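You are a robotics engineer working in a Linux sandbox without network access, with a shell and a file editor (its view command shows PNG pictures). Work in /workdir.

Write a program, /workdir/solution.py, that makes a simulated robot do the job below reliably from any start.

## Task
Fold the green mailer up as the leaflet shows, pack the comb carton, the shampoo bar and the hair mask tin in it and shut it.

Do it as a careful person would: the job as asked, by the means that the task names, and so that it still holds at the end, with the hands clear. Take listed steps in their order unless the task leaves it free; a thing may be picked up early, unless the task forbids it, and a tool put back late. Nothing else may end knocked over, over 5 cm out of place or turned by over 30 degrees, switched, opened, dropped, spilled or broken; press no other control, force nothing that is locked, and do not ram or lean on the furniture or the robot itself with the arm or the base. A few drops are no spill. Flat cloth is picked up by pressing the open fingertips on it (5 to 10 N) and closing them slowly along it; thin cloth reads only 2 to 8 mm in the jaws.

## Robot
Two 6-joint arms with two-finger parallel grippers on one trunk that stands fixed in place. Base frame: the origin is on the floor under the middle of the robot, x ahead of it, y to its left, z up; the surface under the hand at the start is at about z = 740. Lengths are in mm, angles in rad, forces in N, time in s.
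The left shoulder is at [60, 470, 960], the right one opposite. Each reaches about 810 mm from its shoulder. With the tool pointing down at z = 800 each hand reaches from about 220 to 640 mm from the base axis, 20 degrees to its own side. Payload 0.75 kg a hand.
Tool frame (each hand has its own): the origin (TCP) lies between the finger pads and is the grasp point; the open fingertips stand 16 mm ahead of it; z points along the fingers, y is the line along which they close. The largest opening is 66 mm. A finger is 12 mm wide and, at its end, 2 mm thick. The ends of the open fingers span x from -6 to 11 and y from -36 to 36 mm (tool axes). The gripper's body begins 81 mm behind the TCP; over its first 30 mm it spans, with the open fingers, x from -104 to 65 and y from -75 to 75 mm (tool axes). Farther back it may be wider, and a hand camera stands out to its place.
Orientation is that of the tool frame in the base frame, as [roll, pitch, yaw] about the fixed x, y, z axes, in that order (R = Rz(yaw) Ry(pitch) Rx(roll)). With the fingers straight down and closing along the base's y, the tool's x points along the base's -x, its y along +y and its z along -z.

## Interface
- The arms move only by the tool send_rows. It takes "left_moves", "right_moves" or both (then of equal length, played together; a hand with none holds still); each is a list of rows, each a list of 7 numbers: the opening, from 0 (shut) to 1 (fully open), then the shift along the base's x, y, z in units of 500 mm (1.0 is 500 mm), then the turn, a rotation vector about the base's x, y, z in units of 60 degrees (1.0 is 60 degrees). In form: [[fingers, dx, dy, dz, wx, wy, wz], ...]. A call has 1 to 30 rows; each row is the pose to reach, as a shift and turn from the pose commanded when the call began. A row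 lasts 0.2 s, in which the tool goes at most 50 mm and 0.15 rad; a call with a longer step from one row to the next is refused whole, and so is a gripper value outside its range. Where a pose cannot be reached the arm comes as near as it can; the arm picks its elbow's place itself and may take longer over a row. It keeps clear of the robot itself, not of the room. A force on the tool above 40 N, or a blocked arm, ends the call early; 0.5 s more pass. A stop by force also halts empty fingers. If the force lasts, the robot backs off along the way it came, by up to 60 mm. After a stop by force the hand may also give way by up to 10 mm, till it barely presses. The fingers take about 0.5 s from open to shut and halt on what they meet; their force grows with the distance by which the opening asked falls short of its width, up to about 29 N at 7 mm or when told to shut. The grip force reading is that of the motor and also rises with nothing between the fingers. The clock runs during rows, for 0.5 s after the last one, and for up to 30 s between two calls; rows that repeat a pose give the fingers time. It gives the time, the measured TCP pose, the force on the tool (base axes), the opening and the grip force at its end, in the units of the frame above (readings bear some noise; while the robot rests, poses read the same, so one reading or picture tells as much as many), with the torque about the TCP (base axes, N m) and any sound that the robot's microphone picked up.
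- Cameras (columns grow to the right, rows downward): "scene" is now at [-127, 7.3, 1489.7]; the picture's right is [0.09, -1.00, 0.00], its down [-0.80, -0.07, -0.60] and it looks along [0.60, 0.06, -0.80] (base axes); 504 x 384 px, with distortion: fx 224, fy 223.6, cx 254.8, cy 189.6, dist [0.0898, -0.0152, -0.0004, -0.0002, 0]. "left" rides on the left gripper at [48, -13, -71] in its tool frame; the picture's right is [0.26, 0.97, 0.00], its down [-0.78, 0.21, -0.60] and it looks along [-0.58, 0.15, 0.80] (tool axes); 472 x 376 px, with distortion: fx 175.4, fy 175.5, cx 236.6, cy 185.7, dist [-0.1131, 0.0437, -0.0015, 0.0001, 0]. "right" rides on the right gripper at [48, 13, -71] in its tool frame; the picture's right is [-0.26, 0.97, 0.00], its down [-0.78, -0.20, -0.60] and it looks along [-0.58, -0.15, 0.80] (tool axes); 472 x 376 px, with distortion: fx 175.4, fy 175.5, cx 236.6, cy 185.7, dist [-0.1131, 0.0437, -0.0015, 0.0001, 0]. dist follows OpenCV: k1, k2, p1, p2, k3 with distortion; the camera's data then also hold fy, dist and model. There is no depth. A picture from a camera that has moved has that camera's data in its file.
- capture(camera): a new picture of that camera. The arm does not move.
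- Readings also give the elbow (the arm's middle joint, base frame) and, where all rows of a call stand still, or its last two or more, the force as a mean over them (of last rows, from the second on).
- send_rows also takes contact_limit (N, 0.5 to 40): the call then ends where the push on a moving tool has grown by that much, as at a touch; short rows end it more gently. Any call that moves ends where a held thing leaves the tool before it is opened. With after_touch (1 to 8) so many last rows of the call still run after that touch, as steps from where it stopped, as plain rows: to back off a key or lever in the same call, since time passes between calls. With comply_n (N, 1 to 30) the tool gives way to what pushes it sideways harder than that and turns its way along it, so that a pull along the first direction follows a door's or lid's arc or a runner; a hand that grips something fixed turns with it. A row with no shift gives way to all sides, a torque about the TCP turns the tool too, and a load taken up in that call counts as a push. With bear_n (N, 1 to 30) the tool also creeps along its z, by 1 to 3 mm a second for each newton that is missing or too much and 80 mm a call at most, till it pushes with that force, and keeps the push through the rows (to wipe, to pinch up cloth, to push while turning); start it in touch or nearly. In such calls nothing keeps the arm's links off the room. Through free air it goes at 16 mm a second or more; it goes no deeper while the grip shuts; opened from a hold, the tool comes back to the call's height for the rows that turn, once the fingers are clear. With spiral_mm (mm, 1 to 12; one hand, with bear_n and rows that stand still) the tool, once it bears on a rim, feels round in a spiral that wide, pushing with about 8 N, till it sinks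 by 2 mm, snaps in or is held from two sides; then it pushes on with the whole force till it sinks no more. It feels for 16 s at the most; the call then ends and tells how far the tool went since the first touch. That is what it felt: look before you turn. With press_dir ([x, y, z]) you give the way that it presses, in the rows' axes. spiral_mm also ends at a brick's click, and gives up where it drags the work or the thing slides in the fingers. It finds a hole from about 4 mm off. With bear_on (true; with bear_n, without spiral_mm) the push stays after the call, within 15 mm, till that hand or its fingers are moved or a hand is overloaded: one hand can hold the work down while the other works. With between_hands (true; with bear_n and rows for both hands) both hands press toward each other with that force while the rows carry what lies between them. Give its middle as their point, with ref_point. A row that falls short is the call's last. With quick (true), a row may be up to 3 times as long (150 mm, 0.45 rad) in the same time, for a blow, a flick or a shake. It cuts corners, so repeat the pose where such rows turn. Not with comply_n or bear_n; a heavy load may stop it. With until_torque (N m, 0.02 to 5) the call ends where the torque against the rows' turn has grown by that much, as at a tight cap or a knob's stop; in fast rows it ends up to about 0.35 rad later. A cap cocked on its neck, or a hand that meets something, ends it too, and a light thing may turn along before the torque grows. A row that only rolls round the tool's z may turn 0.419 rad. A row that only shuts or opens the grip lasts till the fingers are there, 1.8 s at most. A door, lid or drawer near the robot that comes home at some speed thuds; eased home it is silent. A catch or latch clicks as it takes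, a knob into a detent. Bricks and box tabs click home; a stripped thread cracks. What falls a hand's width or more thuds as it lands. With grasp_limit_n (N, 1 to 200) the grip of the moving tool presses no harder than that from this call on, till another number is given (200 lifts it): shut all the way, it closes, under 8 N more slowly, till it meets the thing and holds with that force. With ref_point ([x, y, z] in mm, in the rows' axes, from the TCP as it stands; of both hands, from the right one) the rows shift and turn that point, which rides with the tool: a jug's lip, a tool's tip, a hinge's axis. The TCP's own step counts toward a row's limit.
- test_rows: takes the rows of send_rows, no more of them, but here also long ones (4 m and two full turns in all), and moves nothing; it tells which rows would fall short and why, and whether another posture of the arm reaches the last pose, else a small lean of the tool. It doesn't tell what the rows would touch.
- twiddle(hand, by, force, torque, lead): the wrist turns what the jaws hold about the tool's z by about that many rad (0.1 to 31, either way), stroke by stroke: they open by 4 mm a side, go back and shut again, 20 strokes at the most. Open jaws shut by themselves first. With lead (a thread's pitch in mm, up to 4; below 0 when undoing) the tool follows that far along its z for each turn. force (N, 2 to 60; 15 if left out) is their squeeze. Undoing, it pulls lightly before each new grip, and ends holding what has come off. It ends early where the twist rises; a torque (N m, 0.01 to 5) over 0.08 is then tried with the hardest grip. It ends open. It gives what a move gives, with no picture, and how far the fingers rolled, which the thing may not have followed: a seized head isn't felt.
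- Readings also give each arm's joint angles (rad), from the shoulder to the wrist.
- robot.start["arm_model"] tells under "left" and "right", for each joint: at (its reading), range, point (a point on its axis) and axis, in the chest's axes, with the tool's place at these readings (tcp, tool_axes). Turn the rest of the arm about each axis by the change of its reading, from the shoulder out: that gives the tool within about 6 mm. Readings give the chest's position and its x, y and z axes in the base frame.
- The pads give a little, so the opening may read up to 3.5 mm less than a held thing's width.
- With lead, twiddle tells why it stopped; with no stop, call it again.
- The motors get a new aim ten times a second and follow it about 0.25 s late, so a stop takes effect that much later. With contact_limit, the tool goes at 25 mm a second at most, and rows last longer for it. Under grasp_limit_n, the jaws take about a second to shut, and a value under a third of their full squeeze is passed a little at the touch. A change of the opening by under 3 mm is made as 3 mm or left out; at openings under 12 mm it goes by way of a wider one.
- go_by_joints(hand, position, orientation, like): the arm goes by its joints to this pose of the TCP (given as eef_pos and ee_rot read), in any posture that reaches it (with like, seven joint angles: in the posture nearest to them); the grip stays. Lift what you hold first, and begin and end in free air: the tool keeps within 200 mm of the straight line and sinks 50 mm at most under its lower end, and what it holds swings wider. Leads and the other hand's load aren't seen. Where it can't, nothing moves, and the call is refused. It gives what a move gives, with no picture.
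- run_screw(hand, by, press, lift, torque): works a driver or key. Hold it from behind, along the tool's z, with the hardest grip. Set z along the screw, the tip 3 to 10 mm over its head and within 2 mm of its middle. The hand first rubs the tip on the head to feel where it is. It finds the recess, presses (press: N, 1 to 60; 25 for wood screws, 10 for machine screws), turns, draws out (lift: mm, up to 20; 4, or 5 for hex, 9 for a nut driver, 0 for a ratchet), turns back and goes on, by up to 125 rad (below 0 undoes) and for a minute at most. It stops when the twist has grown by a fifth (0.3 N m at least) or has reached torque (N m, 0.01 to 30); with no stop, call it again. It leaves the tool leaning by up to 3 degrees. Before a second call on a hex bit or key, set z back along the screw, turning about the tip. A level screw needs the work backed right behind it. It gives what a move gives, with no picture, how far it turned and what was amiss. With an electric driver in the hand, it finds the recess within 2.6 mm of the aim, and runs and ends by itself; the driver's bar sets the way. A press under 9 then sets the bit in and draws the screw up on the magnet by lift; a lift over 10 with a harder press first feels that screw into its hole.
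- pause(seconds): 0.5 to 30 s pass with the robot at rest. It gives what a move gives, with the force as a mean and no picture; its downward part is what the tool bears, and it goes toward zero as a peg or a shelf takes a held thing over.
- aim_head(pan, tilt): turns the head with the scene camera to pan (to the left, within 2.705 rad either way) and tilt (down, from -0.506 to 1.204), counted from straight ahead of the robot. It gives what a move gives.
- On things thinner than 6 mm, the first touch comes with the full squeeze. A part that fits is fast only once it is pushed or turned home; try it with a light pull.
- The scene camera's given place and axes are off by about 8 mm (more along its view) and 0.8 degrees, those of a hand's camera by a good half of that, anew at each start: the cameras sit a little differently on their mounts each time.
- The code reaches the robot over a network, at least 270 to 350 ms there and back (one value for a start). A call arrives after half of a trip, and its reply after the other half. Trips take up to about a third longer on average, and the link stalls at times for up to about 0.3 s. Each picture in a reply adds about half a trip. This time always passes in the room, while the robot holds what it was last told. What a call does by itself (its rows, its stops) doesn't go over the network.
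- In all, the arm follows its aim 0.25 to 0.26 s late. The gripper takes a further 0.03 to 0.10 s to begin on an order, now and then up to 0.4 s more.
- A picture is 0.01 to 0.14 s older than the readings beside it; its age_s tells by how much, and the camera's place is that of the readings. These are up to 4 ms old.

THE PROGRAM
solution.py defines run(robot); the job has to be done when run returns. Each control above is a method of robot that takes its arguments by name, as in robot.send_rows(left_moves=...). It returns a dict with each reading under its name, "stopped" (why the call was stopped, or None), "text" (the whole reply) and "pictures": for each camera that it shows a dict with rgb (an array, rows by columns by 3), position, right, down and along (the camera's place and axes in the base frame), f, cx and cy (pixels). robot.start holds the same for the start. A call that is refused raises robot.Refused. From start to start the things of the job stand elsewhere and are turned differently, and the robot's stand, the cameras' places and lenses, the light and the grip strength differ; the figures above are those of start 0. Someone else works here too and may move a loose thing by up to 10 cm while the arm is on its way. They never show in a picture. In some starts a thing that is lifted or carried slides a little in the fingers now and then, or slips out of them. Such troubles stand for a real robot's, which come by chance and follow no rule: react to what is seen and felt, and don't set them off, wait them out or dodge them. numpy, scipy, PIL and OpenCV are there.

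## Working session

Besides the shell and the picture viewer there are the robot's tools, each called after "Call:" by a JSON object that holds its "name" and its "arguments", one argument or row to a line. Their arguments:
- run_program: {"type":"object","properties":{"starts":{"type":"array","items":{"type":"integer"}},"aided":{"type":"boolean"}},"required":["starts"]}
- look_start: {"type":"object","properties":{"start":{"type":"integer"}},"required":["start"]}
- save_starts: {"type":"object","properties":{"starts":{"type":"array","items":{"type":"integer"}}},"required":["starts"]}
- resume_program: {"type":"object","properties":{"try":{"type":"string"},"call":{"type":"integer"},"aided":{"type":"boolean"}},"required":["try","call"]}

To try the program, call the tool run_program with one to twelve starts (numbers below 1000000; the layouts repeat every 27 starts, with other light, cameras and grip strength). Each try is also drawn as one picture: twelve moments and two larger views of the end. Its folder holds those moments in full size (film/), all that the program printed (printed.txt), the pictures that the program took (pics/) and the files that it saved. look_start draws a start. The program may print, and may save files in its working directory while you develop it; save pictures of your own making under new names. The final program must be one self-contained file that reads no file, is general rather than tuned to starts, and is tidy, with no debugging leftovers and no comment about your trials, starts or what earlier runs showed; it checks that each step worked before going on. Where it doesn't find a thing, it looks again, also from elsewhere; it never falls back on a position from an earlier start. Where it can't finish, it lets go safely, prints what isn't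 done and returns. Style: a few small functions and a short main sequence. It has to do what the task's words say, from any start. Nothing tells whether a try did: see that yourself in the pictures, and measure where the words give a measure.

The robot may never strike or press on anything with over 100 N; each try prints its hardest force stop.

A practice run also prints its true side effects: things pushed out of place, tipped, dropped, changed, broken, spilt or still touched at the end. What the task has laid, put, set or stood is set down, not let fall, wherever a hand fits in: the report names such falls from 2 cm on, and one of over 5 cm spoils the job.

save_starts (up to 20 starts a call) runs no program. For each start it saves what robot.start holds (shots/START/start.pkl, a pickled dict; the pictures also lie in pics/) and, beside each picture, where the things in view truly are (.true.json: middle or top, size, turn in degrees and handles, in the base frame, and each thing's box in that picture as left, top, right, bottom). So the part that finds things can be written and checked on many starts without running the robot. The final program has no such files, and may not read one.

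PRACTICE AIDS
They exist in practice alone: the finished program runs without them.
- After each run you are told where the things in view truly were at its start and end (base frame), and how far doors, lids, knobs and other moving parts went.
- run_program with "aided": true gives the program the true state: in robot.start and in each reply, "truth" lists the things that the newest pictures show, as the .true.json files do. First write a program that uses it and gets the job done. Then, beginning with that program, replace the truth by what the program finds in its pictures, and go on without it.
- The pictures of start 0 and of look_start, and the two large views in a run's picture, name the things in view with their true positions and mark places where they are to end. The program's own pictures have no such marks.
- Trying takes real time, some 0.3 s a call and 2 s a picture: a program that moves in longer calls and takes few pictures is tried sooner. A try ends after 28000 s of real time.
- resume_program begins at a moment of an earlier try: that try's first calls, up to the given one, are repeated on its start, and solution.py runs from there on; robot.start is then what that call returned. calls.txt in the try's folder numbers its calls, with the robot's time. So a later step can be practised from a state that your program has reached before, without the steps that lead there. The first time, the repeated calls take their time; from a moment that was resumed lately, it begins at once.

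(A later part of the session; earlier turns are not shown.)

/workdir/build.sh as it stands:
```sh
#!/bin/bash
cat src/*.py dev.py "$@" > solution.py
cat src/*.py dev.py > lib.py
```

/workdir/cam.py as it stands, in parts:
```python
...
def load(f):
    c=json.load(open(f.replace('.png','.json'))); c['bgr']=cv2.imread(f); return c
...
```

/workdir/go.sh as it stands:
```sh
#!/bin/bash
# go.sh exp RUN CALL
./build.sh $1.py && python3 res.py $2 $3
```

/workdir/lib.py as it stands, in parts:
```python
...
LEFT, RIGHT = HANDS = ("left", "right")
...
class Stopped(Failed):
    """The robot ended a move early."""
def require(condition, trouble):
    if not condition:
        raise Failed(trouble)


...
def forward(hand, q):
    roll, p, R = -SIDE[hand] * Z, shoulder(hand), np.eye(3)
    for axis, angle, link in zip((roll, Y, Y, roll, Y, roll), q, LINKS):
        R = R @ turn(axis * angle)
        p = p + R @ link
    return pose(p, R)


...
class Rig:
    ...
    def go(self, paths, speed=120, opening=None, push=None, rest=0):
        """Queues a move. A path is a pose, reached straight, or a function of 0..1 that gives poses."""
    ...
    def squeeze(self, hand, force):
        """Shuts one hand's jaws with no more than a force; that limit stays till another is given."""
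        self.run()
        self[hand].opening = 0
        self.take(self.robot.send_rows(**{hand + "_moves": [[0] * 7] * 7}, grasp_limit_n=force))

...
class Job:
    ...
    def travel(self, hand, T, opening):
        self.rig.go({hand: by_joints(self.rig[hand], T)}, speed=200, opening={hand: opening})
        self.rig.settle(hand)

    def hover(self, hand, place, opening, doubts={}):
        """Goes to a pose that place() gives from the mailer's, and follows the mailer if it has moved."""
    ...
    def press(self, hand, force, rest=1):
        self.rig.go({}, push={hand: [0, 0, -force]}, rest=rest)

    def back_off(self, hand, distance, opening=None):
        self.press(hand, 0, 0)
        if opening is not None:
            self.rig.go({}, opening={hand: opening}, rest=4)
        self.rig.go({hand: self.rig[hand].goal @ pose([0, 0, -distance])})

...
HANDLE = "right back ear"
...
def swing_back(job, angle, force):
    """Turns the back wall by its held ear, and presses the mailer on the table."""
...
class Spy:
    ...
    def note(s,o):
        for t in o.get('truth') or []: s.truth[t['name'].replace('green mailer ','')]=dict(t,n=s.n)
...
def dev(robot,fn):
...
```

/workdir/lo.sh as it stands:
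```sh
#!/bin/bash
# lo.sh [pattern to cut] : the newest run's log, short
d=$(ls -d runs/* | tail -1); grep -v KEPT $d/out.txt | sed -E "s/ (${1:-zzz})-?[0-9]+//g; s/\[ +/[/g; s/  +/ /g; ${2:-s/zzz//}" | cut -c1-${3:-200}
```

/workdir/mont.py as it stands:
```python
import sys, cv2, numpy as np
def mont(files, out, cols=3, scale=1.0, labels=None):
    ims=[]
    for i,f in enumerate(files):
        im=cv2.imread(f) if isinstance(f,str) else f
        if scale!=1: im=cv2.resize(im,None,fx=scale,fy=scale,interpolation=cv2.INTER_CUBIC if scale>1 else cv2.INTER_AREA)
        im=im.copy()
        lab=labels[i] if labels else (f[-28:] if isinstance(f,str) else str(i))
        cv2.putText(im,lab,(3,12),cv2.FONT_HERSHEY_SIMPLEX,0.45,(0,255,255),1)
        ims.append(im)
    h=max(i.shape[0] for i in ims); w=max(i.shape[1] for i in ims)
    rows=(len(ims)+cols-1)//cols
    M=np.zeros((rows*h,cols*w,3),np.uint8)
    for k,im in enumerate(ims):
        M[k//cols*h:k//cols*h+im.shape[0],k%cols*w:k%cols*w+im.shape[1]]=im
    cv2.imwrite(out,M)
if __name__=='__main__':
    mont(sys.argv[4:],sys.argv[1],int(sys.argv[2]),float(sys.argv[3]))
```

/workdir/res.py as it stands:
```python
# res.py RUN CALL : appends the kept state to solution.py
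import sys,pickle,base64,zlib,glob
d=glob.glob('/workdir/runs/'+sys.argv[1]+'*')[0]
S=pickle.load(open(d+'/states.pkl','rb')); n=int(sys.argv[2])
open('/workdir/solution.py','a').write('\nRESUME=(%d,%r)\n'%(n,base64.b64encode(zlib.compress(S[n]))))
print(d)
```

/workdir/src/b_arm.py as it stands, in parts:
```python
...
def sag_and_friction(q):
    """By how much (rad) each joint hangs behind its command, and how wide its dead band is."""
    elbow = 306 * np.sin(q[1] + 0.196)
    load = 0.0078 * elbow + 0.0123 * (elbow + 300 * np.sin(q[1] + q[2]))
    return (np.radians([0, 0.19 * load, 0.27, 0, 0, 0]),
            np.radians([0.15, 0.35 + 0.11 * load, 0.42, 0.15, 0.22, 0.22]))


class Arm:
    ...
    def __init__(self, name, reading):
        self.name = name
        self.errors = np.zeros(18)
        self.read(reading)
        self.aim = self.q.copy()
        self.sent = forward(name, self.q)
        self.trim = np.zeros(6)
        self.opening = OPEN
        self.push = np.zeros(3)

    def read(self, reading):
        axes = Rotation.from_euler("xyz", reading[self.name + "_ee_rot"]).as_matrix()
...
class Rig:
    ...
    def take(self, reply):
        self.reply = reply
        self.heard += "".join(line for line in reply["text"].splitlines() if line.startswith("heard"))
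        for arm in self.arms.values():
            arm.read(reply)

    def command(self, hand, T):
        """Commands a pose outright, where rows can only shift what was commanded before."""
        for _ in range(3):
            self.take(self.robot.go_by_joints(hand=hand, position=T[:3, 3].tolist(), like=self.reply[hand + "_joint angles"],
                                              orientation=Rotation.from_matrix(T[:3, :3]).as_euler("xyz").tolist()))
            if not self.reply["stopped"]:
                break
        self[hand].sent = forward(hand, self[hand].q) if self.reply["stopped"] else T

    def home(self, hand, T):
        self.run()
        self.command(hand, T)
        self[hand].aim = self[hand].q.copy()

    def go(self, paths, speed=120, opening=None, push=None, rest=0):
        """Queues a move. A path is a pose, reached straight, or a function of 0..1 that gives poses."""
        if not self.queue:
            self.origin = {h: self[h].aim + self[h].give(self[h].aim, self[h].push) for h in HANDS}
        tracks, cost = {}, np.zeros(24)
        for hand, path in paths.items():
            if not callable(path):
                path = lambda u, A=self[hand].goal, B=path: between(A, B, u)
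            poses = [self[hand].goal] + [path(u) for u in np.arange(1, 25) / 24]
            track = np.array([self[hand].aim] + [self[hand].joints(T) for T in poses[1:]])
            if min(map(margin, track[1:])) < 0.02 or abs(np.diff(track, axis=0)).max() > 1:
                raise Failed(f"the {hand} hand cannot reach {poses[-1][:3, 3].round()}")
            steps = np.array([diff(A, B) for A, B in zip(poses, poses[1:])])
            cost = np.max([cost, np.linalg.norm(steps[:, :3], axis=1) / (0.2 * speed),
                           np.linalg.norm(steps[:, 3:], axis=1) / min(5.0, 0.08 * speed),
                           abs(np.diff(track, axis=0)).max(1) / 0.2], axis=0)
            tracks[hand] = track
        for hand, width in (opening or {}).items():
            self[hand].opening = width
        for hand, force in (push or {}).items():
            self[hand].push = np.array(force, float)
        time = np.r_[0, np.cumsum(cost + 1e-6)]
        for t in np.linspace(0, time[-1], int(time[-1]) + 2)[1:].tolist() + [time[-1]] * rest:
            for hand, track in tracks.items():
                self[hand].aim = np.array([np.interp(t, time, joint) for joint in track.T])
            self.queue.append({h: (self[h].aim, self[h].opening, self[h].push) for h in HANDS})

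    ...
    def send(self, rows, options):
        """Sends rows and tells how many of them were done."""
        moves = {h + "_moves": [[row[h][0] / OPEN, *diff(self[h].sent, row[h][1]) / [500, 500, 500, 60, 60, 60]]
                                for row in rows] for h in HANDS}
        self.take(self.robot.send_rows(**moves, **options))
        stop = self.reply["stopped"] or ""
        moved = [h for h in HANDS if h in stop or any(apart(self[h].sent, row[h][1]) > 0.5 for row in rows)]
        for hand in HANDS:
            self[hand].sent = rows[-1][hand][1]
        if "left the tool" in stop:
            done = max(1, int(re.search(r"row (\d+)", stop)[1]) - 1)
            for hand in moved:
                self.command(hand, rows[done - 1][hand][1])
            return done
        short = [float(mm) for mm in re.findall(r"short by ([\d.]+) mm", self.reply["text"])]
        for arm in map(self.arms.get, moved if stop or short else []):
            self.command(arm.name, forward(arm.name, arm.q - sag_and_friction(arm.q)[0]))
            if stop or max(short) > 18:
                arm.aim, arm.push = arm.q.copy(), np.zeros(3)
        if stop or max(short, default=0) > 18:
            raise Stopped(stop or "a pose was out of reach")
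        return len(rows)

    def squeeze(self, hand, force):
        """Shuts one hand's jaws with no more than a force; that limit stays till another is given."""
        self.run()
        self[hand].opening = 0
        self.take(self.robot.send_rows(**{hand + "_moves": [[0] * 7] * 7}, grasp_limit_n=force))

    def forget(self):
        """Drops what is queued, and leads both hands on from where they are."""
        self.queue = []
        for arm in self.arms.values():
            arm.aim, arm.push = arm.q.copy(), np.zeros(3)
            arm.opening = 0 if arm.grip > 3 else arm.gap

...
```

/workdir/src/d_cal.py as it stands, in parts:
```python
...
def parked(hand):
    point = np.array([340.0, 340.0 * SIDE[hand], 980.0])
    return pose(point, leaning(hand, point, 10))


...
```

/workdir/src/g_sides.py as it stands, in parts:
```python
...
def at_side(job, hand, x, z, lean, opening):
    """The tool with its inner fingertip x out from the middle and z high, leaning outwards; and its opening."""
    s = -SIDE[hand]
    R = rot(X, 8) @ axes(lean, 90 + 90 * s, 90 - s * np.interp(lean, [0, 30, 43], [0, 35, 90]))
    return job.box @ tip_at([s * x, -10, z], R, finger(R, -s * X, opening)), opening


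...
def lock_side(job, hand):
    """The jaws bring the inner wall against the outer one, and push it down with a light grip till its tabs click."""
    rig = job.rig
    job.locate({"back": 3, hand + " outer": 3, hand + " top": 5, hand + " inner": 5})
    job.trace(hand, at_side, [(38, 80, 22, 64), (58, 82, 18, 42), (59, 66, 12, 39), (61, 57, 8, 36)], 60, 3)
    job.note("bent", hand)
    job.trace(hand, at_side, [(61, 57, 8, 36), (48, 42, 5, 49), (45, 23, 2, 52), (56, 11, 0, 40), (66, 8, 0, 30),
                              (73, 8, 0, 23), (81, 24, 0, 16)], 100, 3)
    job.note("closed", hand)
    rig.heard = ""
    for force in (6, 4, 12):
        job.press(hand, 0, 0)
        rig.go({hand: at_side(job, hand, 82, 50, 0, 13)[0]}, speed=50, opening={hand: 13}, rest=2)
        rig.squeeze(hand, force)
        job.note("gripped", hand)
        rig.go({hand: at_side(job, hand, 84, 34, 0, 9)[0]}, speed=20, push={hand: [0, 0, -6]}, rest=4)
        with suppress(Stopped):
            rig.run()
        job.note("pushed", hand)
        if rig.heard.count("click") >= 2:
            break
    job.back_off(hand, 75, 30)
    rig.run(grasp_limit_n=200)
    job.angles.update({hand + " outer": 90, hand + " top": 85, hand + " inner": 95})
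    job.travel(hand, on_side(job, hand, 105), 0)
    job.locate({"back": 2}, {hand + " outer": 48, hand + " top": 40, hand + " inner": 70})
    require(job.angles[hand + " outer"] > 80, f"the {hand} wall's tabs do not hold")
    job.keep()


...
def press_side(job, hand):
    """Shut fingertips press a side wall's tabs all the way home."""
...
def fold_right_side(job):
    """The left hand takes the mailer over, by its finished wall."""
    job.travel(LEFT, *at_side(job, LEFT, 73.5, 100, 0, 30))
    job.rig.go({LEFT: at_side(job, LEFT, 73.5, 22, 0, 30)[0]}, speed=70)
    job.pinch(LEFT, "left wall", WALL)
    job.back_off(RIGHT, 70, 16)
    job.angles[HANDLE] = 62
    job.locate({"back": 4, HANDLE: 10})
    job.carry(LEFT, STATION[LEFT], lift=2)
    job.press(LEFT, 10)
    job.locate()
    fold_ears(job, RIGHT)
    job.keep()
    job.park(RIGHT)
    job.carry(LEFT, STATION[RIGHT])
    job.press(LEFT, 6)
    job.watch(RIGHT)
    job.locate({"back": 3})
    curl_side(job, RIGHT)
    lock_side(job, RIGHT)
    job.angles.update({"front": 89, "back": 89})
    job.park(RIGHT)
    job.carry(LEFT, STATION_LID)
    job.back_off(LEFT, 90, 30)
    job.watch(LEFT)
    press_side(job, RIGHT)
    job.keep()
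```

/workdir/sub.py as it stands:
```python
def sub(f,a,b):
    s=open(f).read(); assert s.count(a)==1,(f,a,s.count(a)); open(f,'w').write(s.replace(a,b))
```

Call:
{"name": "resume_program", "arguments": {
  "try": "runs/074_start116",
  "call": 168,
  "aided": true
}}

```text
start 116: the program ran to its end; ended at 519 s after 37 calls; force stops 0; side effects: order box right back ear is still touched; picture: runs/077_start116/film.png
truly, at the start (base frame, mm): green mailer middle [353.0, -99.0, 741.0], turned -116.0 degrees; comb carton middle [586.0, 181.0, 748.0], turned -138.0 degrees; green mailer inside top [357.0, -101.0, 743.0], turned -116.0 degrees; shampoo bar middle [316.0, 224.0, 750.0], turned 36.0 degrees; hair mask tin middle [472.0, 226.0, 749.0], turned 7.0 degrees; green mailer left inner wall middle [445.0, 85.0, 741.0], turned to 0.0 degrees (shut 90.0, open 0.0); green mailer front wall middle [269.0, -57.0, 741.0], turned to 0.0 degrees (shut 90.0, open 0.0); green mailer left outer wall middle [411.0, 16.0, 741.0], turned to -0.0 degrees (shut 90.0, open 0.0); green mailer back wall middle [438.0, -141.0, 741.0], turned to -0.0 degrees (shut 90.0, open 0.0); green mailer left front ear middle [322.0, 46.0, 741.0], turned to -0.0 degrees (shut 90.0, open 0.0); green mailer left wall top middle [428.0, 51.0, 741.0], turned to 0.0 degrees (shut 90.0, open 0.0); green mailer left back ear middle [488.0, -36.0, 741.0], turned to 0.0 degrees (shut 90.0, open 0.0); green mailer right outer wall middle [296.0, -215.0, 741.0], turned to -0.0 degrees (shut 90.0, open 0.0); green mailer right front ear middle [218.0, -162.0, 741.0], turned to -0.0 degrees (shut 90.0, open 0.0); green mailer right back ear middle [385.0, -245.0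, 741.0], turned to 0.0 degrees (shut 90.0, open 0.0); green mailer right wall top middle [278.0, -249.0, 741.0], turned to 0.0 degrees (shut 90.0, open 0.0)
truly, at the end (base frame, mm): green mailer middle [419.0, -65.0, 742.0], turned -136.0 degrees; comb carton middle [353.0, -774.0, 748.0], turned 81.0 degrees; green mailer inside top [422.0, -68.0, 743.0], turned -136.0 degrees; shampoo bar middle [351.0, -646.0, 750.0], turned -120.0 degrees; green mailer right back ear middle [372.0, -157.0, 777.0], turned to 72.2 degrees (shut 90.0, open 0.0); green mailer right outer wall middle [326.0, -155.0, 743.0], turned to 0.6 degrees (shut 90.0, open 0.0); green mailer right wall top middle [298.0, -182.0, 743.0], turned to 0.7 degrees (shut 90.0, open 0.0); green mailer right front ear middle [287.0, -90.0, 776.0], turned to -32.0 degrees (shut 90.0, open 0.0); green mailer left wall top middle [484.0, -2.0, 813.0], turned to 88.5 degrees (shut 90.0, open 0.0); green mailer front wall middle [378.0, -22.0, 777.0], turned to 89.0 degrees (shut 90.0, open 0.0); green mailer left front ear middle [461.0, 22.0, 776.0], turned to 89.5 degrees (shut 90.0, open 0.0); green mailer right inner wall middle [271.0, -208.0, 744.0], turned to 0.4 degrees (shut 90.0, open 0.0); green mailer back wall middle [460.0, -107.0, 778.0], turned to 89.7 degrees (shut 90.0, open 0.0); green mailer right lid wing middle [383.0, -183.0, 871.0], turned to 0.7 degrees (shut 90.0, open 0.0); green mailer left inner wall middle [481.0, -5.0, 778.0], turned to 90.9 degrees (shut 90.0, open 0.0); green mailer left outer wall middle [486.0, 0.0, 777.0], turned to 89.6 degrees (shut 90.0, open 0.0)
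truly, parts that move: green mailer left inner wall turns from 90 (shut) to 0 (open) degrees: 0 at the start, 0 to 110.7 on the way, 90.9 at the end; green mailer front wall turns from 90 (shut) to 0 (open) degrees: 0 at the start, 0 to 89 on the way, 89 at the end; green mailer left outer wall turns from 90 (shut) to 0 (open) degrees: -0 at the start, -0 to 90.3 on the way, 89.6 at the end; green mailer back wall turns from 90 (shut) to 0 (open) degrees: -0 at the start, -0 to 91.3 on the way, 89.7 at the end; green mailer left front ear turns from 90 (shut) to 0 (open) degrees: -0 at the start, -0 to 90 on the way, 89.5 at the end; green mailer left wall top turns from 90 (shut) to 0 (open) degrees: 0 at the start, 0 to 88.5 on the way, 88.5 at the end; green mailer left back ear turns from 90 (shut) to 0 (open) degrees: 0 at the start, 0 to 90 on the way, 89.5 at the end; green mailer right outer wall turns from 90 (shut) to 0 (open) degrees: -0 at the start, -0 to 6.5 on the way, 0.6 at the end
```

```bash
cd /workdir && ./lo.sh 'lfe|rfe|lbe|lw|rw|rbe' 's/\| r .*//'; grep heard $(ls -d runs/* | tail -1)/printed.txt
```

```text
 [171] moved [10.6 -10.3 8.2] fit0.70 err[0.4 0.2 -0. ] B 90(91) LO 90(90) LT 62(64) LI 13(11)
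[173 466s] bent box[380, -68, 741] -114 t0 | B91 LO88 LT77 LI38 | l [-77 -11 59] e[1 1 5] F[-12 16 5] g36 
[175 472s] closed box[380, -66, 745] -114 t2 | F87 B91 LO89 LT74 LI97 RO2 Ltab76.4/5.2 | l [-84 -13 21] e[5 -3 -3] F[9 -18 -11] g17 
[180 480s] gripped box[382, -62, 754] -115 t7 | F89 B91 LO90 LT69 LI110 RO6 Ltab86.3/5.0 | l [-90 -13 42] e[-1 -2 -8] F[12 -17 -5] g10 
[182 483s] pushed box[379, -63, 745] -114 t1 | F89 B91 LO90 LT69 LI110 Ltab86.5/5.0 | l [-91 -15 24] e[-2 -5 -10] F[3 -5 4] g9 
[185 488s] gripped box[384, -61, 753] -116 t6 | F89 B90 LO89 LT69 LI107 RO4 Ltab82.2/5.1 | l [-90 -11 46] e[-1 -1 -4] F[7 -8 -4] g12 
[187 491s] pushed box[380, -63, 742] -115 t1 | F89 B89 LO89 LT69 LI107 Ltab82.3/5.1 | l [-91 -15 26] e[-2 -5 -7] F[-1 0 8] g12 
[190 496s] gripped box[384, -62, 752] -116 t6 | F89 B90 LO90 LT69 LI110 RO4 Ltab86.4/4.9 | l [-91 -10 45] e[-2 0 -5] F[4 -6 -11] g9 
[192 499s] pushed box[380, -63, 742] -115 t0 | F89 B89 LO90 LT75 LI105 Ltab86.5/4.3 | l [-91 -14 26] e[-3 -4 -8] F[3 -4 9] g9 
 [199] moved [-1.8 -2.8 0.4] fit0.41 err[1.8 0. 0.4] B 89(89) LO 90(90) LT 85(75) LI 95(104) ALT -0.10 LO49 LT42 LI72
 [202] moved [-1.6 0.2 -0.1] fit0.47 err[0.2 0.2 0.3]
[205 518s] off box[416, -64, 742] -134 t0 | F89 B89 LO89 LT88 LI90 Ltab85.3/2.7 | l [-86 -8 104] e[0 0 -1] F[-1 2 -9] g0 
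   [203] ['heard: click, click']
```

```bash
cd /workdir && cat > calls.py <<'E'
# calls.py RUNDIR hand a b
import pickle,sys,glob,numpy as np
np.set_printoptions(precision=0,suppress=True,linewidth=200)
d=sorted(glob.glob('runs/'+sys.argv[1]+'*'))[0]; h=sys.argv[2]
for n,name,k,o in pickle.load(open(d+'/log.pkl','rb')):
    if int(sys.argv[3])<=n<=int(sys.argv[4]) and name!='capture':
        rows=k.get(h+'_moves')
        print(n,name[:4],k.get('grasp_limit_n',''),len(rows or []),np.array(rows[-1])*[66,500,500,500,60,60,60] if rows else '',np.array(o[h+'_eef_pos']),o[h+'_finger_gap'],o[h+'_finger_force'],np.array(o[h+'_wrist_force']),(o['stopped'] or '')[:60])
E
python3 calls.py 077 left 193 205; ls runs/077_start116/pics/*.png | tail -4; ls runs/077_start116/film
```

```text
193 send 200 10 [ 30.  -5.  -5. 113.  -3.  -2.  -1.] [396.  27. 866.] 29.6 0.0 [-1.  2. -8.] 
194 send  21 [  0.   7.  -7.  -9. -25.   7.  87.] [404.  17. 862.] 0.0 21.8 [ 12. -16.  -3.] 
200 send  3 [ 0. -1.  4. -0. -0.  0.  1.] [401.  21. 861.] 0.0 21.4 [ 12. -20.  -2.] 
203 send  11 [  0. -10.  19. -85.   6.   4.   0.] [403.  23. 831.] 0.0 21.9 [  8. -12.  21.] 
204 send  3 [  0.  12. -20.  89.  -6.  -4.  -1.] [404.  21. 862.] 0.0 22.1 [-1.  2. -9.] 
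runs/077_start116/pics/241_right.png
runs/077_start116/pics/243_left.png
runs/077_start116/pics/244_right.png
runs/077_start116/pics/247_left.png
00_455s.png
01_455s.png
02_480s.png
03_480s.png
04_480s.png
05_508s.png
06_508s.png
07_509s.png
08_509s.png
09_509s.png
10_519s.png
11_519s.png
```

```bash
cd /workdir && P=runs/077_start116; python3 mont.py v/a.png 3 0.8 $P/pics/243_left.png $P/pics/247_left.png $P/pics/244_right.png $P/film/09_509s.png $P/film/11_519s.png; python3 calls.py 077 right 193 205
```

```text
193 send 200 10 [0. 0. 0. 0. 0. 0. 0.] [ 354. -145.  766.] 1.9 28.5 [0. 0. 2.] 
194 send  21 [0. 0. 0. 0. 0. 0. 0.] [ 354. -145.  765.] 1.9 27.7 [-0.  0.  1.] 
200 send  3 [0. 0. 0. 0. 0. 0. 0.] [ 354. -145.  765.] 1.9 27.8 [-1. -0.  1.] 
203 send  11 [0. 0. 0. 0. 0. 0. 0.] [ 354. -145.  765.] 1.9 28.1 [-1.  0.  1.] 
204 send  3 [0. 0. 0. 0. 0. 0. 0.] [ 354. -145.  765.] 1.9 28.0 [-1.  0.  0.] 
```

View /workdir/v/a.png

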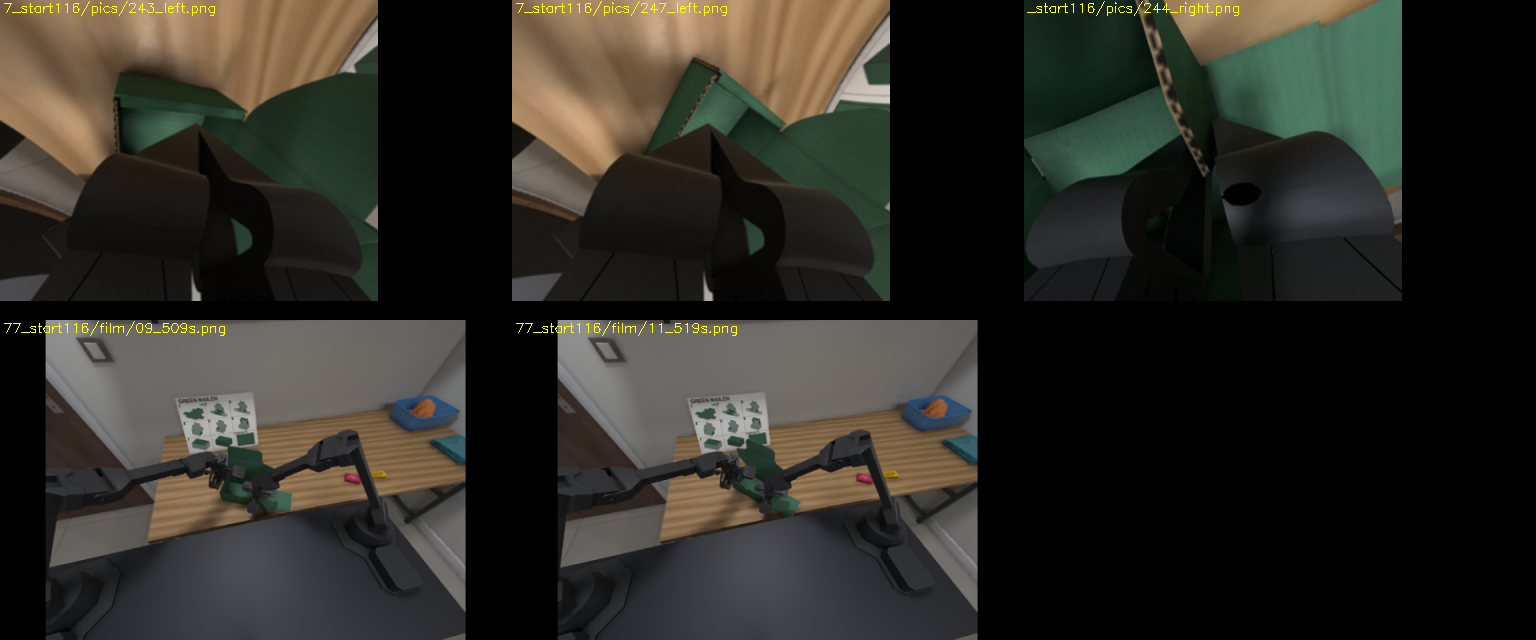

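```bash
cd /workdir && python3 - <<'E'
from sub import sub
sub('src/g_sides.py','''[(61, 57, 8, 36), (48, 42, 5, 49), (45, 23, 2, 52), (56, 11, 0, 40), (66, 8, 0, 30),
                              (73, 8, 0, 23), (81, 24, 0, 16)], 100, 3)''','''[(61, 57, 8, 36), (52, 42, 4, 45), (53, 26, 0, 44), (62, 20, 0, 35), (72, 20, 0, 24)], 80, 3)''')
sub('src/g_sides.py','''    for force in (6, 4, 12):
        job.press(hand, 0, 0)
        rig.go({hand: at_side(job, hand, 82, 50, 0, 13)[0]}, speed=50, opening={hand: 13}, rest=2)
        rig.squeeze(hand, force)
        job.note("gripped", hand)
        rig.go({hand: at_side(job, hand, 84, 34, 0, 9)[0]}, speed=20, push={hand: [0, 0, -6]}, rest=4)
''','''    for force in (8, 4, 20):
        rig.go({hand: at_side(job, hand, 82, 24, 0, 13)[0]}, speed=30, opening={hand: 13}, push={hand: [0, 0, 0]}, rest=3)
        rig.run(grasp_limit_n=200)
        job.note("at 13", hand)
        rig.squeeze(hand, force)
        job.note("gripped", hand)
        rig.go({hand: at_side(job, hand, 84, 16, 0, 9)[0]}, speed=20, push={hand: [0, 0, -13]}, rest=6)
''')
sub('src/g_sides.py','''    job.back_off(hand, 75, 30)
''','''    job.back_off(hand, 95, 30)
''')
sub('src/g_sides.py','''    job.travel(LEFT, *at_side(job, LEFT, 73.5, 100, 0, 30))
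''','''    job.hover(LEFT, lambda: at_side(job, LEFT, 73.5, 105, 0, 30)[0], 30, {HANDLE: 10})
''')
E
cat > e52.py <<'E'
def main(rig,j):
    swing_back(j,90,12); lock_side(j,LEFT); press_side(j,LEFT); fold_right_side(j)
def run(robot): dev(robot,main)
E
./go.sh e52 074_start116 168
```

```text
/workdir/runs/074_start116
```

Call:
{"name": "resume_program", "arguments": {
  "try": "runs/074_start116",
  "call": 168,
  "aided": true
}}

```text
start 116: the program ran to its end; ended at 614 s after 73 calls; force stops 1, the hardest at 40 N; side effects: order box right roll is still touched; order box right inner is still touched; order box left side is still touched; order box left inner is still touched; picture: runs/078_start116/film.png
truly, at the start (base frame, mm): green mailer middle [353.0, -99.0, 741.0], turned -116.0 degrees; comb carton middle [586.0, 181.0, 748.0], turned -138.0 degrees; green mailer inside top [357.0, -101.0, 743.0], turned -116.0 degrees; shampoo bar middle [316.0, 224.0, 750.0], turned 36.0 degrees; hair mask tin middle [472.0, 226.0, 749.0], turned 7.0 degrees; green mailer left inner wall middle [445.0, 85.0, 741.0], turned to 0.0 degrees (shut 90.0, open 0.0); green mailer front wall middle [269.0, -57.0, 741.0], turned to 0.0 degrees (shut 90.0, open 0.0); green mailer left outer wall middle [411.0, 16.0, 741.0], turned to -0.0 degrees (shut 90.0, open 0.0); green mailer back wall middle [438.0, -141.0, 741.0], turned to -0.0 degrees (shut 90.0, open 0.0); green mailer left front ear middle [322.0, 46.0, 741.0], turned to -0.0 degrees (shut 90.0, open 0.0); green mailer left wall top middle [428.0, 51.0, 741.0], turned to 0.0 degrees (shut 90.0, open 0.0); green mailer left back ear middle [488.0, -36.0, 741.0], turned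 to 0.0 degrees (shut 90.0, open 0.0); green mailer right outer wall middle [296.0, -215.0, 741.0], turned to -0.0 degrees (shut 90.0, open 0.0); green mailer right front ear middle [218.0, -162.0, 741.0], turned to -0.0 degrees (shut 90.0, open 0.0); green mailer right back ear middle [385.0, -245.0, 741.0], turned to 0.0 degrees (shut 90.0, open 0.0); green mailer right wall top middle [278.0, -249.0, 741.0], turned to 0.0 degrees (shut 90.0, open 0.0)
truly, at the end (base frame, mm): green mailer middle [405.0, 27.0, 741.0], turned -73.0 degrees; comb carton middle [353.0, -774.0, 748.0], turned 81.0 degrees; green mailer inside top [409.0, 29.0, 743.0], turned -73.0 degrees; shampoo bar middle [351.0, -646.0, 750.0], turned -120.0 degrees; hair mask tin middle [483.0, -646.0, 749.0], turned -114.0 degrees; green mailer left inner wall middle [379.0, 110.0, 778.0], turned to 92.5 degrees (shut 90.0, open 0.0); green mailer left outer wall middle [377.0, 117.0, 777.0], turned to 90.0 degrees (shut 90.0, open 0.0); green mailer right wall top middle [431.0, -58.0, 813.0], turned to 77.5 degrees (shut 90.0, open 0.0); green mailer right inner wall middle [420.0, -21.0, 815.0], turned to 10.3 degrees (shut 90.0, open 0.0); green mailer left wall top middle [378.0, 113.0, 813.0], turned to 87.9 degrees (shut 90.0, open 0.0); green mailer left back ear middle [409.0, 123.0, 776.0], turned to 89.6 degrees (shut 90.0, open 0.0); green mailer right front ear middle [401.0, -67.0, 775.0], turned to 92.3 degrees (shut 90.0, open 0.0); green mailer right outer wall middle [432.0, -61.0, 777.0], turned to 90.4 degrees (shut 90.0, open 0.0); green mailer right back ear middle [463.0, -47.0, 776.0], turned to 93.0 degrees (shut 90.0, open 0.0); green mailer right lid wing middle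 [495.0, -58.0, 870.0], turned to 0.6 degrees (shut 90.0, open 0.0); green mailer front wall middle [349.0, 10.0, 777.0], turned to 91.0 degrees (shut 90.0, open 0.0)
truly, parts that move: green mailer left inner wall turns from 90 (shut) to 0 (open) degrees: 0 at the start, 0 to 104.6 on the way, 92.5 at the end; green mailer front wall turns from 90 (shut) to 0 (open) degrees: 0 at the start, 0 to 91.1 on the way, 91 at the end; green mailer left outer wall turns from 90 (shut) to 0 (open) degrees: -0 at the start, -0 to 90.3 on the way, 90 at the end; green mailer back wall turns from 90 (shut) to 0 (open) degrees: -0 at the start, -0 to 91.3 on the way, 89.5 at the end; green mailer left front ear turns from 90 (shut) to 0 (open) degrees: -0 at the start, -0 to 90 on the way, 89.6 at the end; green mailer left wall top turns from 90 (shut) to 0 (open) degrees: 0 at the start, 0 to 96.1 on the way, 87.9 at the end; green mailer left back ear turns from 90 (shut) to 0 (open) degrees: 0 at the start, 0 to 90 on the way, 89.6 at the end; green mailer right outer wall turns from 90 (shut) to 0 (open) degrees: -0 at the start, -0 to 90.4 on the way, 90.4 at the end
```

```bash
cd /workdir && ./lo.sh 'lfe|rfe|lbe|lw|rw|rbe|F|B' 's/ F\[-?[0-9]+ -?[0-9]+/ F[/g; s/ Ltab[^ ]* R/ R/' | grep -vE 'ear 16|done'; grep -E 'heard|stop|reach' $(ls -d runs/* | tail -1)/printed.txt | cut -c1-100
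```

```text
 [171] moved [10.6 -10.3 8.2] fit0.70 err[0.4 0.2 -0. ] B 90(91) LO 90(90) LT 62(64) LI 13(11)
[173 466s] bent box[380, -68, 741] -114 t0 | LO88 LT81 LI36 | l [-78 -11 59] e[1 1 4] F[ 5] g36 | r [85 20 8] e[1 1 0] F[ 12] g2
[175 470s] closed box[380, -67, 742] -115 t0 | LO89 LT91 LI72 Ltab66.9/5.3 | l [-80 -10 22] e[4 -1 2] F[ -1] g24 | r [85 19 8] e[1 1 0] F[ 9] g2
[177 473s] at 13 box[380, -67, 743] -114 t1 | LO89 LT73 LI99 RO1 Ltab77.4/5.2 | l [-85 -12 26] e[4 -2 2] F[ -7] g15 | r [85 19 8] e[1 1 0] F[ 10] g2
[179 476s] gripped box[380, -66, 743] -114 t1 | LO89 LT72 LI101 RO1 Ltab78.7/5.2 | l [-85 -12 27] e[3 -2 3] F[ -6] g14 | r [85 19 8] e[1 1 0] F[ 8] g2
[181 479s] pushed box[379, -66, 741] -114 t0 | LO89 LT71 LI102 Ltab79.3/5.2 | l [-86 -13 15] e[3 -3 -1] F[ 17] g15 | r [84 18 8] e[0 0 0] F[ 8] g2
[185 484s] at 13 box[380, -66, 742] -115 t0 | LO89 LT75 LI103 Ltab85.3/4.3 | l [-87 -9 27] e[1 1 3] F[ -6] g13 | r [84 18 8] e[0 0 0] F[ 1] g2
[187 487s] gripped box[381, -66, 742] -115 t0 | LO89 LT76 LI103 Ltab86.4/4.1 | l [-89 -8 28] e[0 2 4] F[ 0] g9 | r [84 19 8] e[0 0 0] F[ 2] g2
[189 491s] pushed box[380, -66, 742] -115 t0 | LO90 LT80 LI99 Ltab86.5/3.7 | l [-89 -9 26] e[0 1 10] F[ 24] g9 | r [84 18 8] e[0 0 0] F[ 1] g2
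 [193] moved [-0.5 -2.6 0.9] fit0.45 err[0.9 0.2 0.8] B 90(91) LO 90(90) LT 85(80) LI 95(99) ALT -0.11 LO48 LT39 LI69
 [196] moved [-1.3 -0.1 0.1] fit0.50 err[-0.4 0.1 0.9]
[199 508s] off box[380, -65, 742] -115 t0 | LO89 LT88 LI91 Ltab85.4/2.8 | l [-86 -9 104] e[0 -1 -1] F[ -8] g0 | r [86 20 8] e[0 0 0] F[ 1] g2
 [202] moved [0.2 -0.2 0. ] fit0.62 err[0.7 0.3 0.9] rbe 91(93)
 [206] moved [-0.2 0.1 -0.2] fit0.92 err[1.9 -0.1 0.7] B 90(90) rbe 62(60)
 [209] moved [1.5 -3.1 -0. ] fit0.93 err[1.4 -0.5 0.8]
 [215] moved [0. -1. -0.1] fit0.89 err[2.3 -1. 0.6] B 89(90) rbe 92(93) ALT +0.05
 [218] moved [-0.6 0.6 -0. ] fit0.94 err[1.7 -0.3 0.6] rfe -33(-33) F 88(88)
 [230] moved [-0.8 5.4 -1.1] fit0.78 err[-1.9 -0.3 0.7] B 88(90)
[234 600s] outer box[394, 22, 741] -77 t0 | LO90 LT88 LI92 RO90 RT7 RI2 Ltab86.5/2.7 | l [-90 -14 24] e[-1 0 2] F[ 12] g8 | r [92 -3 68] e[-2 7 13] F[ 11] g0
 [237] moved [-3.6 1.9 1.5] fit0.79 err[-0.9 -0.3 0.2] B 88(?) RO 88(90) RT 63(59) RI 13(14)
[239 610s] bent box[400, 24, 741] -75 t0 | LO89 LT87 LI92 RO90 RT71 RI11 Ltab86.5/2.8 | l [-88 -11 24] e[-3 3 2] F[ 6] g8 | r [74 -6 75] e[-4 6 20] F[ 13] g36
EXC stopped in row 6 (right hand): the force on the tool passed its limit at 40 N (the reading [('fold_right_side', 1250), ('lock_side', 1175), ('_note', 1730), ('tell', 1690), ('run', 309), ('send', 
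   [182] ['stopped in row 6 (left hand): the held thing left the tool; the commanded pose is now the
   [188] ['heard: click, click']
   [240] ['stops so far: 1, the hardest at 40 N', 'stopped in row 6 (right hand): the force on the t
EXC stopped in row 6 (right hand): the force on the tool passed its limit at 40 N (the reading [('fo
```

```bash
cd /workdir && python3 - <<'E'
import pickle,numpy as np,glob
np.set_printoptions(precision=0,suppress=True,linewidth=200)
for f in sorted(glob.glob('runs/07[2-8]*/log.pkl')):
  L=[x for x in pickle.load(open(f,'rb')) if x[1]!='capture']
  for i,(n,name,k,o) in enumerate(L[:-3]):
    if name=='send_rows' and o['stopped'] and i:
        h='left' if 'left hand' in o['stopped'] else 'right'; g='left' if h=='right' else 'right'
        rows=k.get(g+'_moves'); mv=np.abs(np.array(rows)[:,1:]).max() if rows else None
        if mv is not None and mv>1e-3: continue
        P=lambda o:(np.array(o[g+'_eef_pos']),round(o[g+'_wrist_force'][2]))
        print(f[5:17],n,h[0],'mv',mv and '%.0e'%mv,*P(L[i-1][3]),'->',*P(o),'->',*P(L[i+2][3]),[x[1][:2]+x[2].get('hand','')[:1] for x in L[i+1:i+3]])
E
```

```text
072_start116 65 r mv 0.0 [344. 341. 982.] 2 -> [344. 341. 982.] 0 -> [344. 341. 982.] -2 ['gol', 'gor']
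072_start117 44 l mv 0.0 [ 347. -337.  981.] -2 -> [ 347. -337.  981.] 1 -> [ 347. -337.  981.] 0 ['gol', 'se']
072_start117 221 r mv 0.0 [347. 108. 761.] 6 -> [347. 106. 761.] 0 -> [347. 109. 766.] -6 ['gol', 'gor']
072_start117 341 r mv 0.0 [370. 225. 861.] -1 -> [370. 225. 861.] -1 -> [370. 225. 861.] -1 ['gol', 'gor']
072_start117 344 r mv 0.0 [370. 225. 861.] -1 -> [370. 225. 861.] -1 -> [370. 225. 861.] 0 ['gol', 'gor']
072_start118 222 r mv 0.0 [354. 106. 778.] 6 -> [354. 104. 778.] 1 -> [354. 104. 778.] 2 ['gol', 'gor']
072_start118 333 r mv 0.0 [366. 229. 854.] -1 -> [366. 229. 854.] 0 -> [367. 229. 854.] 0 ['gol', 'gor']
073_start116 200 l mv 0.0 [ 353. -147.  765.] 8 -> [ 352. -146.  765.] 0 -> [ 352. -146.  765.] 0 ['gol', 'se']
074_start119 71 r mv 0.0 [342. 345. 978.] -2 -> [342. 346. 978.] 0 -> [342. 344. 978.] -2 ['gol', 'gor']
074_start119 237 r mv 0.0 [354. 111. 778.] 6 -> [353. 109. 778.] 1 -> [353. 109. 778.] 2 ['gol', 'gor']
074_start120 226 r mv 0.0 [352. 109. 775.] 1 -> [352. 109. 775.] 0 -> [352. 108. 775.] 4 ['gol', 'gor']
074_start120 338 r mv 0.0 [332. 203. 858.] -4 -> [332. 202. 859.] -1 -> [332. 202. 860.] 3 ['gol', 'gor']
074_start121 217 r mv 0.0 [353. 106. 778.] 4 -> [353. 104. 778.] 1 -> [353. 104. 778.] 4 ['gol', 'gor']
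074_start121 281 r mv 0.0 [380. 173. 888.] 0 -> [380. 173. 888.] 0 -> [380. 173. 888.] 0 ['gol', 'gor']
074_start121 343 r mv 0.0 [376. 216. 858.] 1 -> [376. 216. 858.] 0 -> [376. 216. 858.] -2 ['gol', 'gor']
076_start116 180 l mv 0.0 [ 355. -148.  764.] 10 -> [ 355. -148.  764.] 2 -> [ 355. -148.  764.] 0 ['gol', 'se']
077_start116 176 l mv 0.0 [ 354. -147.  764.] 9 -> [ 354. -145.  764.] 2 -> [ 354. -144.  765.] 0 ['gol', 'se']
078_start116 182 l mv 0.0 [ 354. -147.  764.] 8 -> [ 354. -147.  764.] 0 -> [ 354. -147.  764.] 1 ['gol', 'se']
```

```bash
cd /workdir && python3 - <<'E'
from sub import sub
s=open('src/b_arm.py').read()
a=s.index('    def command(self, hand, T):'); b=s.index('    def go(self, paths')
s=s[:a]+'''    def place(self, hand, T):
        """Commands a pose outright; rows can only shift what was commanded before. Tells whether it got there."""
        self.take(self.robot.go_by_joints(hand=hand, position=T[:3, 3].tolist(), like=self.reply[hand + "_joint angles"],
                                          orientation=Rotation.from_matrix(T[:3, :3]).as_euler("xyz").tolist()))
        self[hand].sent = T
        return not self.reply["stopped"]

    def command(self, poses):
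        """Commands both hands anew, as is needed after any stop."""
        require(any(all(self.place(hand, poses[hand]) for hand in HANDS) for _ in range(4)), "an arm is blocked")

'''+s[b:]
a=s.index('        stop = self.reply["stopped"] or ""'); b=s.index('    def squeeze(self')
s=s[:a]+'''        stop, text = self.reply["stopped"] or "", self.reply["text"]
        if "left the tool" in stop:
            done = max(1, int(re.search(r"row (\\d+)", stop)[1]) - 1)
            self.command({h: rows[done - 1][h][1] for h in HANDS})
            return done
        for hand in HANDS:
            self[hand].sent = rows[-1][hand][1]
        short = [float(mm) for mm in re.findall(r"short by ([\\d.]+) mm", text)]
        if stop or short:
            self.command({h: forward(h, self[h].q - sag_and_friction(self[h].q)[0]) for h in HANDS})
        if stop or max(short, default=0) > 18:
            for arm in (self[h] for h in HANDS if f"{h} hand" in text):
                arm.aim, arm.push = arm.q.copy(), np.zeros(3)
            raise Stopped(stop or "a pose was out of reach")
        return len(rows)

'''+s[b:]
open('src/b_arm.py','w').write(s)
sub('src/d_cal.py','''    for hand in HANDS:
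        rig.home(hand, parked(hand))
''','''    rig.command({hand: parked(hand) for hand in HANDS})
    rig.forget()
''')
sub('src/b_arm.py','''        self.push = np.zeros(3)

    def read''','''        self.push = np.zeros(3)

    def read''')
sub('src/g_sides.py','for force in (8, 4, 20):','for force in (200, 6, 200, 4):')
sub('src/g_sides.py','at_side(job, hand, 82, 24, 0, 13)','at_side(job, hand, 82, 22, 0, 13)')
sub('src/g_sides.py','at_side(job, hand, 84, 16, 0, 9)','at_side(job, hand, 84, 17, 0, 9)')
E
grep -n "def forget" -A7 src/b_arm.py; ./go.sh e52 074_start116 168
```

```text
184:    def forget(self):
185-        """Drops what is queued, and leads both hands on from where they are."""
186-        self.queue = []
187-        for arm in self.arms.values():
188-            arm.aim, arm.push = arm.q.copy(), np.zeros(3)
189-            arm.opening = 0 if arm.grip > 3 else arm.gap
190-
191-    def settle(self, hand):
/workdir/runs/074_start116
```

Call:
{"name": "resume_program", "arguments": {
  "try": "runs/074_start116",
  "call": 168,
  "aided": true
}}

```text
start 116: the program ran to its end; ended at 649 s after 89 calls; force stops 0; side effects: none; picture: runs/079_start116/film.png
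truly, at the start (base frame, mm): green mailer middle [353.0, -99.0, 741.0], turned -116.0 degrees; comb carton middle [586.0, 181.0, 748.0], turned -138.0 degrees; green mailer inside top [357.0, -101.0, 743.0], turned -116.0 degrees; shampoo bar middle [316.0, 224.0, 750.0], turned 36.0 degrees; hair mask tin middle [472.0, 226.0, 749.0], turned 7.0 degrees; green mailer left inner wall middle [445.0, 85.0, 741.0], turned to 0.0 degrees (shut 90.0, open 0.0); green mailer front wall middle [269.0, -57.0, 741.0], turned to 0.0 degrees (shut 90.0, open 0.0); green mailer left outer wall middle [411.0, 16.0, 741.0], turned to -0.0 degrees (shut 90.0, open 0.0); green mailer back wall middle [438.0, -141.0, 741.0], turned to -0.0 degrees (shut 90.0, open 0.0); green mailer left front ear middle [322.0, 46.0, 741.0], turned to -0.0 degrees (shut 90.0, open 0.0); green mailer left wall top middle [428.0, 51.0, 741.0], turned to 0.0 degrees (shut 90.0, open 0.0); green mailer left back ear middle [488.0, -36.0, 741.0], turned to 0.0 degrees (shut 90.0, open 0.0); green mailer right outer wall middle [296.0, -215.0, 741.0], turned to -0.0 degrees (shut 90.0, open 0.0); green mailer right front ear middle [218.0, -162.0, 741.0], turned to -0.0 degrees (shut 90.0, open 0.0); green mailer right back ear middle [385.0, -245.0, 741.0], turned to 0.0 degrees (shut 90.0, open 0.0); green mailer right wall top middle [278.0, -249.0, 741.0], turned to 0.0 degrees (shut 90.0, open 0.0)
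truly, at the end (base frame, mm): green mailer middle [407.0, -25.0, 741.0], turned -90.0 degrees; comb carton middle [353.0, -774.0, 748.0], turned 81.0 degrees; green mailer inside top [411.0, -25.0, 743.0], turned -90.0 degrees; shampoo bar middle [351.0, -646.0, 750.0], turned -120.0 degrees; hair mask tin middle [483.0, -646.0, 749.0], turned -114.0 degrees; green mailer right wall top middle [407.0, -115.0, 812.0], turned to 91.4 degrees (shut 90.0, open 0.0); green mailer right lid wing middle [467.0, -134.0, 870.0], turned to 0.6 degrees (shut 90.0, open 0.0); green mailer right inner wall middle [407.0, -111.0, 777.0], turned to 88.0 degrees (shut 90.0, open 0.0); green mailer right outer wall middle [407.0, -119.0, 777.0], turned to 89.6 degrees (shut 90.0, open 0.0); green mailer right back ear middle [439.0, -115.0, 776.0], turned to 89.5 degrees (shut 90.0, open 0.0); green mailer lid middle [468.0, -25.0, 870.0], turned to -0.4 degrees (shut 90.0, open 0.0); green mailer front wall middle [348.0, -25.0, 777.0], turned to 90.7 degrees (shut 90.0, open 0.0); green mailer left lid wing middle [469.0, 83.0, 870.0], turned to -1.4 degrees (shut 90.0, open 0.0); green mailer back wall middle [466.0, -25.0, 777.0], turned to 89.4 degrees (shut 90.0, open 0.0); green mailer left wall top middle [408.0, 65.0, 813.0], turned to 84.6 degrees (shut 90.0, open 0.0); green mailer tuck flap middle [469.0, -25.0, 959.0], turned to -0.2 degrees (shut 90.0, open 0.0)
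truly, parts that move: green mailer left inner wall turns from 90 (shut) to 0 (open) degrees: 0 at the start, 0 to 110 on the way, 94.7 at the end; green mailer front wall turns from 90 (shut) to 0 (open) degrees: 0 at the start, 0 to 91.1 on the way, 90.7 at the end; green mailer left outer wall turns from 90 (shut) to 0 (open) degrees: -0 at the start, -0 to 90.3 on the way, 89.6 at the end; green mailer back wall turns from 90 (shut) to 0 (open) degrees: -0 at the start, -0 to 91.3 on the way, 89.4 at the end; green mailer left front ear turns from 90 (shut) to 0 (open) degrees: -0 at the start, -0 to 90 on the way, 89.5 at the end; green mailer left wall top turns from 90 (shut) to 0 (open) degrees: 0 at the start, 0 to 97.4 on the way, 84.6 at the end; green mailer left back ear turns from 90 (shut) to 0 (open) degrees: 0 at the start, 0 to 90 on the way, 89.5 at the end; green mailer right outer wall turns from 90 (shut) to 0 (open) degrees: -0 at the start, -0 to 90.3 on the way, 89.6 at the end
```

```bash
cd /workdir && ./lo.sh 'lfe|rfe|lbe|lw|rw|rbe|F|B' 's/ F\[-?[0-9]+ -?[0-9]+/ F[/g; s/ Ltab[^ ]* R/ R/; s/box\[[^]]*\]//' | grep -vE 'ear 16|done|moved'; grep -E 'heard|stop|reach' $(ls -d runs/* | tail -1)/printed.txt | cut -c1-100
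```

```text
[173 466s] bent  -114 t0 | LO88 LT83 LI35 | l [-77 -12 58] e[1 1 4] F[ 4] g36 | r [85 20 8] e[1 1 0] F[ 11] g2
[175 470s] closed  -114 t0 | LO89 LT97 LI64 Ltab64.7/5.4 | l [-79 -11 21] e[5 -1 1] F[ -3] g25 | r [85 19 8] e[1 1 0] F[ 9] g2
[177 472s] at 13  -114 t1 | LO89 LT78 LI90 Ltab73.7/5.3 | l [-82 -11 24] e[6 -1 2] F[ -5] g18 | r [85 19 8] e[1 1 0] F[ 10] g2
[179 475s] gripped  -114 t1 | LO90 LT70 LI110 Ltab86.5/4.9 | l [-88 -11 25] e[1 -1 3] F[ -7] g8 | r [85 19 8] e[1 1 0] F[ 9] g2
[181 479s] pushed  -114 t0 | LO90 LT72 LI107 Ltab86.4/4.6 | l [-88 -11 22] e[0 -1 5] F[ 22] g8 | r [85 19 8] e[0 1 -1] F[ 9] g2
[183 481s] at 13  -114 t0 | LO89 LT75 LI103 Ltab85.3/4.3 | l [-87 -10 22] e[2 0 0] F[ -8] g13 | r [85 19 8] e[0 1 -1] F[ 10] g2
[185 484s] gripped  -115 t0 | LO89 LT75 LI104 Ltab86.5/4.3 | l [-88 -9 23] e[0 1 1] F[ 0] g9 | r [85 19 8] e[0 1 -1] F[ 10] g2
[187 487s] pushed  -115 t0 | LO89 LT80 LI100 Ltab86.5/3.7 | l [-88 -9 22] e[0 1 5] F[ 23] g9 | r [85 19 8] e[1 1 -1] F[ 9] g2
[197 505s] off  -115 t0 | LO89 LT83 LI95 Ltab85.3/3.3 | l [-86 -10 104] e[0 -2 -1] F[ -8] g0 | r [86 20 8] e[0 1 -1] F[ 8] g2
[232 596s] outer  -78 t0 | LO90 LT85 LI94 RO85 RT15 RI3 Ltab86.5/3.0 | l [-92 -17 17] e[-5 0 -5] F[ 6] g8 | r [97 -9 53] e[3 1 -2] F[ 6] g0
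[237 606s] bent  -76 t0 | LO90 LT85 LI95 RO89 RT98 RI16 Ltab86.5/3.1 | l [-88 -14 18] e[-5 1 -4] F[ 0] g8 | r [77 -12 57] e[-1 0 3] F[ 4] g36
[239 610s] closed  -77 t0 | LO90 LT85 LI95 RO89 RT97 RI64 Rtab64.6/5.4 | l [-86 -16 18] e[-4 -1 -4] F[ 0] g8 | r [82 -11 21] e[-2 -1 1] F[ 1] g25
[241 612s] at 13  -77 t1 | LO90 LT85 LI95 RO89 RT81 RI87 Rtab72.3/5.2 | l [-86 -16 18] e[-3 -1 -4] F[ 0] g8 | r [85 -10 25] e[-3 0 3] F[ 0] g19
[243 615s] gripped  -76 t0 | LO90 LT85 LI95 RO90 RT70 RI109 Rtab86.4/4.8 | l [-86 -15 18] e[-4 0 -4] F[ 1] g8 | r [89 -8 25] e[1 2 3] F[ -1] g8
[245 618s] pushed  -77 t0 | LO89 LT85 LI95 RO90 RT80 RI100 Rtab86.5/3.7 | l [-86 -15 18] e[-3 0 -4] F[ -1] g8 | r [90 -9 21] e[1 1 4] F[ 25] g9
[257 648s] off  -90 t0 | LT84 RO89 RT91 RI88 Rtab85.3/2.4 | l [-191 -19 131] e[0 0 1] F[ -2] g0 | r [86 -8 103] e[0 0 -2] F[ -8] g0
   [186] ['heard: click, click']
   [244] ['heard: click, click']
```

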